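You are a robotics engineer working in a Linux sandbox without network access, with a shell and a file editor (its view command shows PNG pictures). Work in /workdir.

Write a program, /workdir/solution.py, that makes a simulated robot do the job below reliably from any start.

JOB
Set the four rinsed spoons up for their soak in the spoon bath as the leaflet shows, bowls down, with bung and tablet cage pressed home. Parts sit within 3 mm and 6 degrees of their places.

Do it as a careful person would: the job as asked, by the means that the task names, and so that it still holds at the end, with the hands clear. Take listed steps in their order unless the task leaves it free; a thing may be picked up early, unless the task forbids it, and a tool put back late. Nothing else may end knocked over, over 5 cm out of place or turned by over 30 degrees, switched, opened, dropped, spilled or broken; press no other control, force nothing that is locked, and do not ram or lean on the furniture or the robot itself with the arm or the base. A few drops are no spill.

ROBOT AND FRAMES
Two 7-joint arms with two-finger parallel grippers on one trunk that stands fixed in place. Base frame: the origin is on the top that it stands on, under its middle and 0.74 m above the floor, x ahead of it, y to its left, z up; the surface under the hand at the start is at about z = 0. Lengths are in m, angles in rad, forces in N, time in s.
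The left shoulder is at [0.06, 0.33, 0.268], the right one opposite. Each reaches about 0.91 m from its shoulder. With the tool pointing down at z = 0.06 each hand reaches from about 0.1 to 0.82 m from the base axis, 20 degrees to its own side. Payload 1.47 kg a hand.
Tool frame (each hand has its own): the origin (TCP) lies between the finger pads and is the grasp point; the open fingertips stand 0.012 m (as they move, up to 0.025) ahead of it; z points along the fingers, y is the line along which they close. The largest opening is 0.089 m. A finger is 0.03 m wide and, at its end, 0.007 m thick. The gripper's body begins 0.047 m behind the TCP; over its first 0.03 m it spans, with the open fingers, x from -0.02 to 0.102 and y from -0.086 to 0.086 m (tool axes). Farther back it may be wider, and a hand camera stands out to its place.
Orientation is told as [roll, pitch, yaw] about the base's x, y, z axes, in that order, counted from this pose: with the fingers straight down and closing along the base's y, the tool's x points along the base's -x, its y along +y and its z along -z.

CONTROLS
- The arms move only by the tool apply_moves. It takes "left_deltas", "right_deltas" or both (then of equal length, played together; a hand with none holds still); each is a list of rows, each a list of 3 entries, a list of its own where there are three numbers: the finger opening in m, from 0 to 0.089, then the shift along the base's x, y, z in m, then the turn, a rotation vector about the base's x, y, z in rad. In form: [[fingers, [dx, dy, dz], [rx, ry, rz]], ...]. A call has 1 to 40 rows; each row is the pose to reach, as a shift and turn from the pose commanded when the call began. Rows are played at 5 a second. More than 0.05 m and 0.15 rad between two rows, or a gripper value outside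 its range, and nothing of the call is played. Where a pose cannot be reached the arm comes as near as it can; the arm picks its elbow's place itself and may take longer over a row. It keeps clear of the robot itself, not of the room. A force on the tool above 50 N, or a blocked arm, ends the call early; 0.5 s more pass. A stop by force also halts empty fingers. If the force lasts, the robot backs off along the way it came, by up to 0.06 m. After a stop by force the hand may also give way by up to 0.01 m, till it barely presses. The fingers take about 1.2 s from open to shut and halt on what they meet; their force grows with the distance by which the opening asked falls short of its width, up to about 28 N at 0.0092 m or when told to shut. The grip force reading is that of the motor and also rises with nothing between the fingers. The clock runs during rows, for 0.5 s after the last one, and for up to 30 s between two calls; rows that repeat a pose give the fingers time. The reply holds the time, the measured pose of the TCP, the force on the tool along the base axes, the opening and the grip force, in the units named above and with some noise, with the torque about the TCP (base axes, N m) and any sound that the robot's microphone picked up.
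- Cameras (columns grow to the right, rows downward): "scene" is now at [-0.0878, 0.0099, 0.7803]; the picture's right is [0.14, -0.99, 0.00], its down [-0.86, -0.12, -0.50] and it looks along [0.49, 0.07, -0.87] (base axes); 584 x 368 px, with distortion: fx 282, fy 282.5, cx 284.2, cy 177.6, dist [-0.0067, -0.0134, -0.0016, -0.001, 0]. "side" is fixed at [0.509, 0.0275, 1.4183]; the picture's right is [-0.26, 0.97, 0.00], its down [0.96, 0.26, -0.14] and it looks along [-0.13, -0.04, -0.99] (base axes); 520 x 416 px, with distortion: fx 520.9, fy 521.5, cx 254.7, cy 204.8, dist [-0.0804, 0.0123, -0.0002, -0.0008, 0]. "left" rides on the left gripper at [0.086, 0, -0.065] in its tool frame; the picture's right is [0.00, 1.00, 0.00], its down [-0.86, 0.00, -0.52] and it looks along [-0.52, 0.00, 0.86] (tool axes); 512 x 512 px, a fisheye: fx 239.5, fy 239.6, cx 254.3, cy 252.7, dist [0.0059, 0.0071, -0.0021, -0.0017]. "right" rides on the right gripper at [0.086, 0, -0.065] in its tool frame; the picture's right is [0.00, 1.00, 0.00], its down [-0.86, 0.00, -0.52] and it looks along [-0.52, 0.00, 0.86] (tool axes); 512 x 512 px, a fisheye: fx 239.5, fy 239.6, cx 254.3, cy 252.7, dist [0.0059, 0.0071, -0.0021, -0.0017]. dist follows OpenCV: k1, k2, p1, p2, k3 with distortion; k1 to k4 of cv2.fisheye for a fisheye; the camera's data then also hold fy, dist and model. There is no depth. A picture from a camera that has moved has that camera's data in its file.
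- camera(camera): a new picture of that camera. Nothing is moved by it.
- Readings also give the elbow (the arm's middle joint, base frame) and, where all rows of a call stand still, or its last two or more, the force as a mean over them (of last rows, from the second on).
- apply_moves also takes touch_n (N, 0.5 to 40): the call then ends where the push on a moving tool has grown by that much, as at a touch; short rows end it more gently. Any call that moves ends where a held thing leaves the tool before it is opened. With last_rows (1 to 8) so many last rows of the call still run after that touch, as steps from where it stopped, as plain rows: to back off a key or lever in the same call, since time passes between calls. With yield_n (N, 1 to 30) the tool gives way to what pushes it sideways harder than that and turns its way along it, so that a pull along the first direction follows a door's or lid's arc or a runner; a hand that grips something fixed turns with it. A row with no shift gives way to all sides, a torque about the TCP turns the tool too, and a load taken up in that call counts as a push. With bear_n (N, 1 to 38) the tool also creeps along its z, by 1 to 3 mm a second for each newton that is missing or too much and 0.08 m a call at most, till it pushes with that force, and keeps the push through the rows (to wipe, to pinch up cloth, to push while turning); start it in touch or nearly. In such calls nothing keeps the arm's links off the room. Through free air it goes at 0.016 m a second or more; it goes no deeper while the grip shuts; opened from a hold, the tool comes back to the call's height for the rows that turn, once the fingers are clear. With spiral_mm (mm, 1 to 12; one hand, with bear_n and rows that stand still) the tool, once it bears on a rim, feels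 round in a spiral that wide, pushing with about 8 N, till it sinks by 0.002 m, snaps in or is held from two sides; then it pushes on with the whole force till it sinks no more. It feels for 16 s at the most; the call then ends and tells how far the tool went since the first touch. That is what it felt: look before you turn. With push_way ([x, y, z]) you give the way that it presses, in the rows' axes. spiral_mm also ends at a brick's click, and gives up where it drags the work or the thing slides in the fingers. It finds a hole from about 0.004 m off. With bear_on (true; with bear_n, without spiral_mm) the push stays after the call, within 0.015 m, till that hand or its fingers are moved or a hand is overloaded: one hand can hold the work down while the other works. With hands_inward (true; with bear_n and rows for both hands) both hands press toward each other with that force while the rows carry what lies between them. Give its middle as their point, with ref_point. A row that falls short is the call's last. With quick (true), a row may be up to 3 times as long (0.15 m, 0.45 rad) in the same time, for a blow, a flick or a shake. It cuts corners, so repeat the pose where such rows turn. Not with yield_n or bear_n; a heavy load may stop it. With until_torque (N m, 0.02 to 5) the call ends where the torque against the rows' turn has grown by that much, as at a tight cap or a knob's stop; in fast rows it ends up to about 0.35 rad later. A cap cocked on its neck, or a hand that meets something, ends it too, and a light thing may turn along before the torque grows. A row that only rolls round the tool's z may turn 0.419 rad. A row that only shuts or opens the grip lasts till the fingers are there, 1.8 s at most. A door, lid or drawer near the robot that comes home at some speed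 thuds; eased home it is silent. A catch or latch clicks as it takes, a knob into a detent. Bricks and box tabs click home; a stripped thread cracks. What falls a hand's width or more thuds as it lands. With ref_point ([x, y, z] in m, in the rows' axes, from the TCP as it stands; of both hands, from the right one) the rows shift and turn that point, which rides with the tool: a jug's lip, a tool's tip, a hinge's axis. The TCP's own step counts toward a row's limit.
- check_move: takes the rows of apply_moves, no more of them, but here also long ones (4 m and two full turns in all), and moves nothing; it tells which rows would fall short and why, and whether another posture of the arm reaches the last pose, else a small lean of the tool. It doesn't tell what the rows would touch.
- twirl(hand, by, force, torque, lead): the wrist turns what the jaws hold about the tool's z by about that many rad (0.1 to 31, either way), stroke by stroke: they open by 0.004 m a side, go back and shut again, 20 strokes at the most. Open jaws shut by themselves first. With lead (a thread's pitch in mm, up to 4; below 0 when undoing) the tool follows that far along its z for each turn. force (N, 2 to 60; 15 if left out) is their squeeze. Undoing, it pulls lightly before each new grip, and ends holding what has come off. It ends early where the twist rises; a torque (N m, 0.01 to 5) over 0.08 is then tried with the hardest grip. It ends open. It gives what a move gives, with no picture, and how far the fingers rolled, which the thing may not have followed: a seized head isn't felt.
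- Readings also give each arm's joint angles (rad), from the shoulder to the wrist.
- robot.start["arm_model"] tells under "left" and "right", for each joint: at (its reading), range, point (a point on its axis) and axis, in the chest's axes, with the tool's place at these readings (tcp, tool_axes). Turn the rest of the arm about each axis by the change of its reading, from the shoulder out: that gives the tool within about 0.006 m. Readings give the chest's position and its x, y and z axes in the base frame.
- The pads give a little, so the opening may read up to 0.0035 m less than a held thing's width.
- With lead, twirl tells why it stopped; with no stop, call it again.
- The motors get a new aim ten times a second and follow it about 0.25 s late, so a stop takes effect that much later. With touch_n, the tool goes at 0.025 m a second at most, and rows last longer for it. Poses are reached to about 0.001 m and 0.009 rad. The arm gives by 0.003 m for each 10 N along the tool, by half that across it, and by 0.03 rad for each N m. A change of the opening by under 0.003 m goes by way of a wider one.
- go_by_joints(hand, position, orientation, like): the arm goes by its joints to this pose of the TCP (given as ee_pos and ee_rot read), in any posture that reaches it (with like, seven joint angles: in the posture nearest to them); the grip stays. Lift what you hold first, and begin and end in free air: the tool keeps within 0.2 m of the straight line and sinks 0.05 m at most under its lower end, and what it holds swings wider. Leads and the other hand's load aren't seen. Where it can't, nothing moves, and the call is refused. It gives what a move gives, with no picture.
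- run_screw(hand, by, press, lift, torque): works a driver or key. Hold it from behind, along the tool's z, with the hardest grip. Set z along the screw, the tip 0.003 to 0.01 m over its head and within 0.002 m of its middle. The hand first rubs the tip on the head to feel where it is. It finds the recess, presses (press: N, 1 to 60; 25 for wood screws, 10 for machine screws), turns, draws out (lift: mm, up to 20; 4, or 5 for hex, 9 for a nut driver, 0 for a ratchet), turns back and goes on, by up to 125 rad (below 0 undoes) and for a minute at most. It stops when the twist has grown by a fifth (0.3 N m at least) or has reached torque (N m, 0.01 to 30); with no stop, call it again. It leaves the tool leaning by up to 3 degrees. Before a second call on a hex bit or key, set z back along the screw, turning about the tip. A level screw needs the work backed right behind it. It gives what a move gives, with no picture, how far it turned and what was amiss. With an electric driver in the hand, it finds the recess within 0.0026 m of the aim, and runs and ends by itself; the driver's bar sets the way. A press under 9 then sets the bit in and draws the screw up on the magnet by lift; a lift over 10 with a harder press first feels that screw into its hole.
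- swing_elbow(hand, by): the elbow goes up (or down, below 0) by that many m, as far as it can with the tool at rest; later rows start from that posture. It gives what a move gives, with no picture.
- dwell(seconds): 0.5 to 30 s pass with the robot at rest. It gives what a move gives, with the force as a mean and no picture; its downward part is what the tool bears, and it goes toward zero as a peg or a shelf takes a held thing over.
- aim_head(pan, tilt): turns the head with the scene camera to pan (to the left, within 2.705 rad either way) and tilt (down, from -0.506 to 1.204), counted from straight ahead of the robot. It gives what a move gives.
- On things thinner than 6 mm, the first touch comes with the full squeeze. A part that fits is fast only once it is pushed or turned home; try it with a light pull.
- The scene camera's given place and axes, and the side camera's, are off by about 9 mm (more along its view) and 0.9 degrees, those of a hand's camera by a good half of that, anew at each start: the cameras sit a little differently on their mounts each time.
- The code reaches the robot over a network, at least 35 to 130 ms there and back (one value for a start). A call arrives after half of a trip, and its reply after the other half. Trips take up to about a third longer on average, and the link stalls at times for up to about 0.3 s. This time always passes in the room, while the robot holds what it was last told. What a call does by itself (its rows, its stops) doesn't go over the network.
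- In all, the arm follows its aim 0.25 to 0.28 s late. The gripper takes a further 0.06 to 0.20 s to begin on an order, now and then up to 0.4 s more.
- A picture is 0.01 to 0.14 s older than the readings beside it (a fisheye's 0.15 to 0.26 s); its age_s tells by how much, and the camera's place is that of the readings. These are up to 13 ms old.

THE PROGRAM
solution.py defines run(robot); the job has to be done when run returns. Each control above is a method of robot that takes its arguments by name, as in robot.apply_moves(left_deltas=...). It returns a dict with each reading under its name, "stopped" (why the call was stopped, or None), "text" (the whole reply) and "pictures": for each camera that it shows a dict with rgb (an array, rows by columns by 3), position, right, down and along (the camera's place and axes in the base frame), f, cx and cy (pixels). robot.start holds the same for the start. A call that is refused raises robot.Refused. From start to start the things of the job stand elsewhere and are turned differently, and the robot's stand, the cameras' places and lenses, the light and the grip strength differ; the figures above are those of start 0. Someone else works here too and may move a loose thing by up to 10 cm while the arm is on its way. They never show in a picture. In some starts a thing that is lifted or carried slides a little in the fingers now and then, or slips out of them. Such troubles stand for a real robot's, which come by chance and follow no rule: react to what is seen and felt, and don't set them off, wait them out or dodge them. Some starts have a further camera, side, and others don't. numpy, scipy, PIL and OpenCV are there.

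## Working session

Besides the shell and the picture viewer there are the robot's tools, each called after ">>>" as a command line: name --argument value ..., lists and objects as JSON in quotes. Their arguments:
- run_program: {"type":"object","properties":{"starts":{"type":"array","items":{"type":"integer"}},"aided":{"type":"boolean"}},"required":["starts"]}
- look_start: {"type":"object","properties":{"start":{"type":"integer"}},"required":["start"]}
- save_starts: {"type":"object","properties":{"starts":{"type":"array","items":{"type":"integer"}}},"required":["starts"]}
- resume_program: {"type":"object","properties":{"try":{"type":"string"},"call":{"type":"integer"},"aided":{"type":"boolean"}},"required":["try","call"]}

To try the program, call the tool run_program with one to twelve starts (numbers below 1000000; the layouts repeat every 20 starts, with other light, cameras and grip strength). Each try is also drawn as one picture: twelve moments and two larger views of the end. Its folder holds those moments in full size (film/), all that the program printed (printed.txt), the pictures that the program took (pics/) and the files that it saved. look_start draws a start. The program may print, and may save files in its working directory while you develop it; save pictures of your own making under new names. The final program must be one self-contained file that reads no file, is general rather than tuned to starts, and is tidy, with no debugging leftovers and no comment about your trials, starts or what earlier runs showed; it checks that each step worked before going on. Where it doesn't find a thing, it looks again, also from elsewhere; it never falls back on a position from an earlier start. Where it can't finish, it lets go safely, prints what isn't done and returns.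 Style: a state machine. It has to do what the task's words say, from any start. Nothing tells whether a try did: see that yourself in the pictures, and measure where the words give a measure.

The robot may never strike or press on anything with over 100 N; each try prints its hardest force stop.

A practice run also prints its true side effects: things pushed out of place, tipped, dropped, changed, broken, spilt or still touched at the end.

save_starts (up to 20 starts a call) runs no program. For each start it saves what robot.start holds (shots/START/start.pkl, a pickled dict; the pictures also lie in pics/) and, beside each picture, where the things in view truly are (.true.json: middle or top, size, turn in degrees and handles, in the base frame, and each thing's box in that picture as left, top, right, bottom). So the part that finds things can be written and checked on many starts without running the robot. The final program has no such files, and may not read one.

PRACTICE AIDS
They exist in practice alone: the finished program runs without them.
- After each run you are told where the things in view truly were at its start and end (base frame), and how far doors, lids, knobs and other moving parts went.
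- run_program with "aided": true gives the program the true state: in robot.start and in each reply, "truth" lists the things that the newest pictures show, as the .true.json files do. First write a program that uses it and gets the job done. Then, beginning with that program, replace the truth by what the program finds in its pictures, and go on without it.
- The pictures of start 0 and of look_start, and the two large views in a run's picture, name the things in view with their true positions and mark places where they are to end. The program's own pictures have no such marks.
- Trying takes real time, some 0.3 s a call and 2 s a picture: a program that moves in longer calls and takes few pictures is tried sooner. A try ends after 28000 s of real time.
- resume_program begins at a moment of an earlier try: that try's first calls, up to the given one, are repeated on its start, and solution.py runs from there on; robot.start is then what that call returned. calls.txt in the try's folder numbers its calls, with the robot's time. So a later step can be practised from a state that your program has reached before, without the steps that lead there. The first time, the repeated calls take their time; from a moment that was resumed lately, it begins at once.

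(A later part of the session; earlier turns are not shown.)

```bash
cd /workdir; cp -r runs/035_* data/ 2>/dev/null; ls data | tail -30; ls; wc -l src/*
```

```text
033_start148
033_start149
033_start150
033_start151
034_start152
034_start153
034_start154
034_start155
034_start156
034_start157
034_start158
034_start159
034_start160
034_start162
034_start163
034_start167
035_start161
035_start164
035_start165
035_start166
035_start168
035_start169
035_start170
035_start171
035_start173
035_start174
035_start176
035_start178
check.json
check2.json
C.py
K.py
S.py
T.py
U.py
W.py
__pycache__
ba.py
before_wrap.py
build.sh
cal.pkl
dat.py
data
detail.py
ed.py
fake.py
fit0.py
fs.py
geo.py
lib0.py
lv.py
mont.py
old10
old4
old5
old6
old7
old8
old9
pics
q.py
runs
seq.py
shots
showlog.py
solution.py
src
start0
t_140.py
t_140b.py
t_bar.py
t_cage.py
t_cal.py
t_cal2.py
t_chance.py
t_clut.py
t_clut2.py
t_col.py
t_dome.py
t_end.py
t_err.py
t_fall.py
t_fall2.py
t_feel.py
t_fit.py
t_flip.py
t_flip2.py
t_hand.py
t_home.py
t_ik.py
t_look.py
t_lost.py
t_names.py
t_q.py
t_rack.py
t_rank.py
t_refind.py
t_rel.py
t_rel2.py
t_rel3.py
t_same.py
t_same2.py
t_search.py
t_shape.py
t_show.py
t_slide.py
t_st.py
t_tight.py
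tmp_a.py
tmp_b.py
tmp_e.py
tmp_place.py
tmp_probe.py
tmp_resume.py
   198 src/a_geometry.py
   142 src/b_vision.py
   191 src/c_search.py
   195 src/d_arm.py
    83 src/dbg.py
   160 src/e_parts.py
   256 src/f_plan.py
   227 src/g_table.py
   503 src/h_job.py
  1955 total
```

```bash
cd /workdir; cat src/h_job.py
```

```text
# ---------------------------------------------------------------- the job

# Eye, twist and pitch of the left hand's camera; the right hand mirrors them.
STATIONS = [([0.38, 0.40, 0.37], -1.6, 0.45), ([0.28, 0.24, 0.35], 0.0, 0.4),
            ([0.44, 0.22, 0.36], 1.6, 0.45), ([0.30, 0.02, 0.34], -0.9, 0.3)]
# Twist, distance, height and pitch of the views round the bath.
BATH_VIEWS = [(-2.14, 0.07, 0.20, 0.0), (-0.74, 0.0, 0.24, 0.45), (0.76, 0.07, 0.19, 0.0), (2.06, 0.02, 0.22, 0.3)]
SEARCH_PLACES = [np.array([x, y, 0]) for x in (0.25, 0.5) for y in (-0.38, -0.13, 0.13, 0.38)]
HOVER, MOST_TRIES = 0.085, 30
# Offsets in mm across the fingers, tried in turn when a round part catches on the way down.
SEARCH = (0, 0, 1.2, -1.2, 2.4, -2.4)


class GiveUp(Exception):
    pass


class Job:
    """The state machine: each state is a method that returns the next one."""

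    def __init__(self, robot):
        self.arms = [Arm(robot, side) for side in ("left", "right")]
        self.table = Table(self.arms)
        self.part = self.grasp = self.taking = self.held = self.seat = None
        self.views, self.surveys, self.unsure = [], 0, False

    @property
    def arm(self):
        return self.grasp.arm

    def run(self):
        state = self.survey
        while state:
            try:
                state = state()
            except (GiveUp, self.arms[0].robot.Refused) as trouble:
                print(f"Stopped: {trouble}.")
                state = self.stop if state not in (self.stop, self.finish) else None

    # ---- moving about

    def other(self, arm):
        return self.arms[arm is self.arms[0]]

    def use(self, arm):
        """Takes the other arm out of the way."""
        self.other(arm).park()
        return arm

    def holding(self):
        return self.held is not None and abs(self.arm.width - self.grasp.width) < min(4 * MM, self.grasp.width / 2)

    def travel(self, arm, goal):
        """Takes the tool to the goal, over whatever is in the way; returns whether it got there."""
        load = self.held(some(self.part.shape.points, 80)) if self.held else np.zeros((1, 3))
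        for stops in first(routes(arm, goal, self.table.obstacles(self.part), load), 6):
            if arm.can_follow(stops):
                return all(arm.at(stop) or arm.move(stop, 0.025 if self.held else 0.04) for stop in stops)
        arm.rise()
        return (arm.swing_over(goal) or arm.park() and arm.swing_over(goal)) and arm.move(goal)

    def look_from(self, options):
        """Views from the best of the (cost, (arm, poses)) options that can be reached."""
        obstacles = self.table.obstacles(self.part)

        def cramped(option):
            return crowding(min(clearance(pose, WIDE, obstacles) for pose in option[1]) - 15 * MM)

        def strain(option):
            arm, poses = option
            return arm.posture(poses[0])[0] / 4

        for _, (arm, poses) in first(cheapest(options, cramped, strain, limit=8), 8):
            arm.grip = WIDE
            if self.use(arm).can_reach(poses[0]) and self.travel(arm, poses[0]):
                return [arm.look() for pose in poses if arm.at(pose) or arm.move(pose, rest=1)]
        return []

    def look_down(self, place, side_on=False):
        """Three views from over the place, a few centimetres apart."""
        options = []
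        for arm, twist, height, inward in product(self.arms, (0, -1.3, 1.3), (0.24, 0.33), (0, 0.07, 0.14)):
            eye = (place + inward * unit(MIDDLE - place)) * [1, 1, 0] + height * Z
            eye += 0.03 * heading(arm.facing(eye) + twist * arm.outward)
            poses = [arm.viewpoint(eye, twist, 0.45) + 0.035 * heading(angle) for angle in (np.pi, -1.05, 1.05)]
            cost = 4 * (height + inward) + norm(eye - arm.shoulder) + 0.5 * (side_on != bool(twist))
            options.append((cost, (arm, poses)))
        return self.look_from(options)

    def look_round(self, place):
        """Slanting views of the place from three sides."""
        views, facing = [], min(self.arms, key=lambda arm: norm(arm.tool.pos - place)).facing(place)
        swerves, heights, ranges = (0, -0.35, 0.35, -0.7, 0.7), (0.17, 0.21, 0.27), (0.17, 0.12, 0.07)
        for side in (-2.0, 0, 2.0):
            options = []
            for arm, swerve, height, away in product(self.arms, swerves, heights, ranges):
                axes = tool_axes(facing + side + swerve)
                eye = place * [1, 1, 0] + away * axes[:, 0] + height * Z
                cost = abs(swerve) + 8 * (height - away) + 2 * norm(arm.tool.pos - place)
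                options.append((cost, (arm, [Pose(eye - axes @ CAMERA_PLACE, axes)])))
            views += self.look_from(options)
        return views

    def plan(self, ways):
        """The cheapest of the ways to get at the part for which the robot itself leaves room, if any."""
        part = self.part

        def hindrance(grasp):
            arm, tool = self.use(grasp.arm), part.pose * grasp.hold
            if not (arm.can_reach(tool) and arm.can_reach(tool.back(STANDBY))):
                return np.inf
            seats = list(first(self.table.seats(part, grasp), 4 * grasp.upright))
            return DETOUR * (bool(seats) and not any(arm.can_reach(seat * grasp.hold) for _, seat in seats))

        best, checks_left = (np.inf, None), dict.fromkeys(self.arms, 75)
        for cost, grasp in ways(part, self.arms):
            if cost >= best[0] or not any(checks_left.values()):
                break
            if checks_left[grasp.arm]:
                checks_left[grasp.arm] -= 1
                best = min(best, (cost + hindrance(grasp), grasp), key=lambda option: option[0])
        return best[1]

    def enclose(self, grasp):
        """Brings the open fingers round the part; returns whether they got there."""
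        arm, tool = grasp.arm, self.part.pose * grasp.hold
        arm.move(tool.back(0.045))
        arm.move(tool, 0.004, touch_n=4)
        if not (arm.reply["stopped"] or arm.at(tool, MM)) and arm.at(tool, 4 * MM):
            arm.move(arm.aim + (tool.pos - arm.tool.pos), touch_n=4)
        return arm.at(tool, 6 * MM, 0.06) and (~tool)(arm.tool.pos)[2] > -3.5 * MM

    def take_hold(self, grasp):
        """Shuts the fingers; returns the part's pose in the tool's frame if they have it."""
        arm, tool = grasp.arm, self.part.pose * grasp.hold
        if arm.reply["stopped"]:
            arm.move(arm.aim.back(1.2 * MM))
        arm.fingers(0.0)
        arm.play([arm.aim])
        fits = abs(arm.width - grasp.width) < min(4 * MM, grasp.width / 2)
        if not fits and (grasp.upright or arm.width < 1.2 * MM):
            arm.fingers(grasp.opening)
            return None
        grasp.width, grasp.sure = arm.width, fits or self.part.round
        held = ~grasp.hold + (~arm.tool)(tool.pos) * [1, 0, 1]
        return held if self.part.round else squared(held, grasp.width)

    def lift(self):
        """Raises the held part clear of the bath's rim."""
        aim = self.arm.aim
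        rise = max(0, HOVER - (aim * self.held)(self.part.shape.points)[:, 2].min())
        self.arm.move(aim + rise * Z if self.table.in_bath(aim) else backed(aim, aim.pos[2] + rise), 0.015)

    def set_down(self):
        """Stands the held part on the open table, as upright as the hold allows; returns whether it did."""
        arm = self.arm
        self.lift()
        for _, tool in first(self.table.free_places(self.part, self.grasp, self.held), 8):
            if self.holding() and arm.can_reach(tool) and self.travel(arm, tool + HOVER * Z) and self.holding():
                if arm.move(tool + 0.02 * Z, 0.008, touch_n=4):
                    arm.move(tool + -2 * MM * Z, 0.0015, touch_n=3)
                self.let_go(self.grasp.width + 2 * RELEASE_GAP)
                return True
        return False

    def let_go(self, opening):
        """Eases off, opens the fingers that far and draws them out."""
        arm = self.arm
        self.part.pose, self.held, arm.grip = arm.tool * self.held, None, opening
        arm.play([arm.aim + 0.3 * MM * max(0, arm.force[2]) * Z] * 4)
        arm.move(arm.aim + (0.14 - arm.aim.pos[2]) * Z if self.table.in_bath(arm.aim) else backed(arm.aim, 0.14), 0.015)

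    def over_seat(self, height):
        """The tool's pose with the held part over its seat and the part's foot at that height."""
        seat = self.table.bath * self.seat
        return seat * ~self.held + (height - seat.pos[2]) * Z

    # ---- the states

    def survey(self):
        """Both hands look over the table: camera mounts, bath, parts and clutter."""
        self.surveys += 1
        if self.surveys > 3:
            raise GiveUp("the bath was not found")
        table, overview, clouds = self.table, [], []
        for arm in self.arms:
            self.use(arm)
            arm.mount, arm.bias, triples = np.zeros(6), np.zeros(3), []
            for eye, twist, pitch in STATIONS:
                station = arm.viewpoint(np.array(eye) * [1, arm.outward, 1], twist + 0.3 * (self.surveys - 1), pitch)
                if arm.swing(station):
                    triples.append([arm.look()])
                    for shift in (0.04 * X, -0.04 * arm.outward * Y):
                        arm.move(station + shift)
                        triples[-1].append(arm.look())
            views = [triple[0] for triple in triples]
            guess, _ = max((find_bath([view], (0.1, -0.25), (0.55, 0.25), rough=True) for view in views),
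                           key=lambda found: found[1], default=(None, 0))
            if guess is None:
                return self.survey
            for twist, distance, height, pitch in BATH_VIEWS:
                back = heading(arm.facing(guess.pos) + twist * arm.outward)
                eye = guess.pos * [1, 1, 0] - distance * back + height * Z
                if arm.swing(arm.viewpoint(eye, twist, pitch)):
                    views.append(arm.look())
            arm.park()
            bath, score = calibrate(views, guess)
            if score < 0.5:
                return self.survey
            arm.bias = bath.pos[2] * Z
            arm.take(arm.reply)
            table.bath = bath + -arm.bias
            triples = [[view.mapped(Pose(-arm.bias)) for view in triple] for triple in triples]
            overview += [triple[0] for triple in triples]
            clouds += [relief([ahead, start, aside]) for start, ahead, aside in triples]
        chart, table.overview = Chart(overview, *TABLE), overview
        for part in sorted(table.parts, key=lambda part: -part.typical):
            found = table.sightings(part, chart, overview)
            if found and found[0].quality > 0.55:
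                table.note(part, found[0])
        table.note_clutter(clouds)
        return self.choose

    def choose(self):
        """Takes up whatever lies loose in the bath, or else the first part that is not yet in its place."""
        if self.unsure:
            return self.inspect
        waiting = self.table.waiting()
        if not waiting:
            return self.finish
        self.part = [waiting[0], *(part for part in waiting if part.pose and self.table.in_bath(part.pose))][-1]
        self.part.tries += 1
        if self.part.tries > MOST_TRIES:
            raise GiveUp(f"the {self.part.name} would not go into its place")
        return self.reach if self.part.pose else self.find

    def find(self):
        """Looks for the part again: round where it was last, then all over the table."""
        part, table, best = self.part, self.table, Sighting(None, True, 0)
        last = (part.pose or table.bath).pos
        for number, place in enumerate([last, last, *sorted(SEARCH_PLACES, key=lambda place: norm(place - last))]):
            views = self.look_down(place, side_on=number == 1)
            found = table.sightings(part, Chart(views, place - 0.2, place + 0.2), views) if views else []
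            if found and found[0].quality > 0.35:
                views += self.look_round(found[0].pose(part.shape.middle))
                better = table.judged(part, found[:10], views)[0]
                if better.quality > best.quality:
                    best, self.views = better, views
            if best.quality > 0.55:
                break
        if best.quality < 0.3:
            raise GiveUp(f"the {part.name} was not found")
        table.note(part, best)
        if norm(part.pose.pos - table.bath.pos) < 0.17:
            table.track_bath(self.views[:3], table.screens(None))
        return self.choose

    def reach(self):
        """Brings the fingers over the part and measures it from two distances."""
        part, table = self.part, self.table
        grasp = self.plan(table.grasps)
        if not (part.slid or grasp and table.gap(part, grasp) > (len(part.failed) - 3 * part.round) * MM):
            grasp = self.plan(table.slides) or grasp
        part.slid = grasp is not None and grasp.drag is not None
        if not grasp:
            part.doubts.append(part.pose)
            return self.find
        self.grasp, arm, views = grasp, self.use(grasp.arm), [] if part.level else list(self.views)
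        arm.grip = grasp.opening
        part.failed.append((arm, part.pose * grasp.hold))
        if not self.travel(arm, (part.pose * grasp.hold).back(STANDBY)):
            return self.choose
        for back in (STANDBY, 0.05):
            if back < STANDBY and not arm.move((part.pose * self.grasp.hold).back(back), 0.005, touch_n=5):
                return self.retreat
            views.append(arm.look())
            pose, score = refine(part, part.pose, views, LEVEL if part.level else LOOSE, table.screens(part))
            if score < 0.22 * part.trust(part.pose):
                return self.withdraw
            self.grasp, part.pose = followed(self.grasp, part, pose, table.floor(pose)), pose
        return self.slide if part.slid else self.grip

    def slide(self):
        """Presses the shut fingertips on a part that lies too cramped to be gripped, and draws it into the open."""
        arm, tool = self.arm, self.part.pose * self.grasp.hold
        if arm.move(tool.back(0.012), 0.006, touch_n=3):
            arm.move(tool.back(-6 * MM), 0.0015, touch_n=2)
        if not (arm.reply["stopped"] and arm.at(tool, 4 * MM)):
            return self.withdraw
        arm.move(arm.aim + self.grasp.drag, 0.004, bear_n=4)
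        arm.move(backed(arm.aim, 0.14), 0.015)
        self.part.failed = []
        self.unsure |= self.table.in_bath(tool)
        return self.find

    def grip(self):
        """Takes the part between the fingers."""
        part = self.part
        if not self.enclose(self.grasp):
            unforeseen = self.arm.reply["stopped"] and self.table.gap(part, self.grasp) > 3 * MM
            return self.withdraw if unforeseen else self.retreat
        self.held = self.take_hold(self.grasp)
        if not self.held:
            return self.withdraw
        part.failed, part.doubts, part.gripped = part.failed[:-1], [], True
        if part.unclear and self.grasp.upright or not self.grasp.sure or part is not self.table.waiting()[0]:
            return self.put_back
        return self.carry if self.grasp.upright else self.offer

    def retreat(self):
        """Draws the empty fingers back from a grasp for which there proved to be no room."""
        self.unsure |= self.table.in_bath(self.part.pose)
        self.arm.move(backed(self.arm.aim, 0.14), 0.015)
        return self.choose

    def withdraw(self):
        """Draws back from a part that does not lie as it seemed."""
        self.retreat()
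        self.part.doubts.append(self.part.pose)
        return self.find

    def offer(self):
        """Holds a fallen part out so that the other hand can take it the right way up."""
        part, table, giver, taker = self.part, self.table, self.arm, self.other(self.arm)
        giving, obstacles = replace(self.grasp, hold=~self.held), table.obstacles(part)
        options = [(cost, replace(grasp, arm=taker)) for cost, grasp in first(takings(part, giving), 12)]
        self.lift()
        if not (options and self.holding() and giver.rise() and giver.straighten() and taker.straighten()):
            taker.park()
            return self.put_back
        for _, self.taking in first(cheapest(options, lambda grasp: table.seating_cost(part, grasp)), 3):
            taker.grip = self.taking.opening
            for _, pose in first(meetings(part, giving, self.taking, obstacles), 12):
                taken = pose * self.taking.hold
                way = [taken.back(STANDBY) + ASIDE * taker.outward * Y, taken.back(STANDBY), taken]
                if self.holding() and taker.can_follow(way) and giver.follow([pose * giving.hold], 0.025):
                    if self.holding() and taker.can_follow(way) and taker.follow(way[:2]):
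                        return self.take_over
                    taker.straighten()
                    giver.straighten()
        taker.park()
        return self.put_back

    def take_over(self):
        """The other hand measures the offered part and takes it; the empty hand makes way."""
        part, giving, taker = self.part, self.grasp, self.taking.arm
        closing = np.abs(self.held.axes[1])
        spread = np.r_[(4 - 3 * closing) * MM, 0.015 + 0.06 * closing]
        views = [self.arm.look()]
        part.pose = self.arm.tool * self.held
        for back in (STANDBY, 0.05):
            taker.move((part.pose * self.taking.hold).back(back), 0.005, touch_n=5)
            views.append(taker.look())
            pose, score = refine(part, part.pose, views, spread, reaches=(12, 7, 4, 2.5, 1.5))
            part.pose = pose if score > 0.2 else part.pose
        held, empty = self.take_hold(self.taking) if self.holding() and self.enclose(self.taking) else None, self.taking
        if held:
            self.grasp, self.held, empty = self.taking, held, giving
        empty.arm.fingers(empty.opening)
        empty.arm.move(empty.arm.aim.back(0.08), 0.01)
        empty.arm.park(ASIDE)
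        if self.holding():
            self.arm.straighten()
        return self.carry if held and self.holding() and not part.unclear else self.put_back

    def carry(self):
        """Lifts the part and brings it over its seat."""
        arm, hold = self.arm, ~self.held
        self.part.tries += 1
        self.lift()
        for _, seat in first(self.table.seats(self.part, replace(self.grasp, hold=hold)), 4):
            self.seat = ~self.table.bath * seat
            if self.holding() and arm.can_reach(seat * hold) and self.travel(arm, self.over_seat(HOVER)):
                return self.align if self.part.tries < MOST_TRIES else self.put_back
        return self.put_back

    def align(self):
        """Measures the bath, and the part in the fingers, from two heights."""
        arm, part, views = self.arm, self.part, []
        for height in (HOVER, part.hover + 8 * MM):
            if not arm.at(self.over_seat(height)):
                arm.move(self.over_seat(height), 0.015, rest=1)
            views.append(arm.look())
            if not self.holding():
                return self.dropped
            seen = self.table.track_bath(views[-1:], self.table.screens(part) + [(part.shape, arm.tool * self.held)])
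            if not seen and height == HOVER:
                self.unsure = True
                return self.put_back
            if not arm.at(self.over_seat(height), 0.02, 0.3):
                return self.carry
        self.held = held_pose(part, self.held, views)
        return self.feel if part.spans_bath else self.insert

    def feel(self):
        """Feels for the wall with one end of a comb or the bar, dips that end into its slot and levels the part."""
        arm, seat = self.arm, self.table.bath * self.seat
        end = (1 if (~self.held).pos[0] > 0 else -1) * (-1) ** self.part.misses
        beside = -np.sign(self.seat.pos[1]) * 0.025 * self.table.bath.axes[:, 1]

        def dipped(gap, height=0.044, tilt=0.1):
            corner = Pose([end * (HALF_BATH - gap * MM), 0, height - seat.pos[2]], turn(end * tilt * Y))
            return seat * corner * Pose(-end * HALF_LENGTH * X) * ~self.held

        if not (arm.move(dipped(12, 0.062) + beside, rest=1) and arm.move(dipped(12) + beside, 0.003, touch_n=3)):
            return self.missed
        if arm.move(dipped(-10) + beside, 0.001, touch_n=2):
            return self.missed
        self.held = self.held * Pose((dipped(0.8).pos - arm.tool.pos) @ seat.axes * X)
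        arm.play([dipped(4) + beside, dipped(4, 0.062) + beside, dipped(2.5, 0.062), dipped(2.5, 0.062)])
        stages = [(dipped(2, 0.04), 0.0025), (dipped(0.5, 0.04, 0.055), 0.0012), (dipped(1, 0.04, 0), 0.0012)]
        return self.insert if all(arm.move(goal, step, touch_n=5) for goal, step in stages) else self.missed

    def insert(self):
        """Lowers the part into its seat, and presses it home if it is one that snaps in."""
        arm, part = self.arm, self.part
        aside = heading(tool_yaw(arm.aim.axes)) * SEARCH[part.misses % len(SEARCH)] * MM * part.round
        goal, heard = self.table.bath * self.seat * ~self.held + aside, ""
        if not part.spans_bath:
            arm.move(self.over_seat(part.hover) + aside, rest=1)
        for _ in range(5):
            before = arm.tool.pos[2]
            arm.move(goal + 3 * MM * Z, 0.003, touch_n=4)
            heard += str(arm.reply.get("heard"))
            rubs = before - arm.tool.pos[2] > 1.5 * MM and part.hover - 9 * MM > (arm.tool * self.held).pos[2]
            if not (arm.reply["stopped"] and rubs and self.holding()):
                break
        if arm.at(goal, 9 * MM) and "snap" not in heard:
            arm.move(goal + -7 * MM * Z, 0.0012, touch_n=14 if part.snaps else 3)
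            heard += str(arm.reply.get("heard"))
        slack = (2.5 if part.round else 3.5 if part.spans_bath else 8) * MM
        home = "snap" in heard if part.snaps else arm.tool.pos[2] - goal.pos[2] < slack
        return self.release if home and self.holding() else self.missed

    def missed(self):
        """The part caught on something: tries again, and after a few tries grips it anew."""
        self.part.misses += 1
        patience = 2 if self.part.spans_bath else len(SEARCH)
        return self.carry if self.holding() and self.part.misses % patience else self.put_back

    def release(self):
        """Lets go of the seated part and checks it by sight."""
        part, table, arm = self.part, self.table, self.arm
        self.let_go(self.grasp.width + RELEASE_GAP)
        arm.grip = 0.06
        arm.move(arm.aim + 0.02 * Z)
        views = [arm.look()]
        table.track_bath(views, table.screens(None))
        table.check(part, views)
        self.unsure = part.seated and len(table.waiting()) < 2
        return self.choose

    def inspect(self):
        """Looks where the bath stands, and whether the parts that lie loose in their seats are still there."""
        table, self.unsure = self.table, False
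        for look in (self.look_down, self.look_round):
            views = look(table.bath.pos)
            if views and table.track_bath(views, table.screens(None)):
                break
        else:
            raise GiveUp("the bath was not found again")
        cage, bar = (next(part for part in table.parts if part.shape is shape) for shape in (CAGE, BAR))
        for part in table.parts:
            if part.seated and (part.shape is SPOON or part.shape is TABLET and not cage.seated):
                table.check(part, views)
        bar.seated &= not table.waiting()
        return self.choose

    def put_back(self):
        """Sets the held part down, to grip it anew."""
        if not (self.holding() and self.set_down()):
            if self.holding():
                raise GiveUp(f"no room to set the {self.part.name} down")
            return self.dropped
        if self.part.misses and self.grasp.upright:
            self.part.doubts.append(self.part.pose)
        return self.find

    def dropped(self):
        """The part has left the fingers: notes where, and looks for it."""
        print(f"The {self.part.name} slipped out of the fingers.")
        self.part.pose, self.held, self.unsure = self.arm.tool * self.held, None, True
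        return self.find

    def stop(self):
        """Lets go safely of whatever is still held."""
        if self.holding() and not self.set_down() and self.holding():
            self.arm.move(self.arm.aim + -self.arm.aim.pos[2] * Z, 0.004, touch_n=3)
            self.let_go(self.grasp.opening)
        return self.finish

    def finish(self):
        """Takes both hands clear and tells how things stand."""
        waiting = ", ".join(part.name for part in self.table.waiting())
        print(f"Not in place: {waiting}." if waiting else "Done: all parts are in the bath.")
        for arm in self.arms:
            arm.park()


def run(robot):
    Job(robot).run()
```

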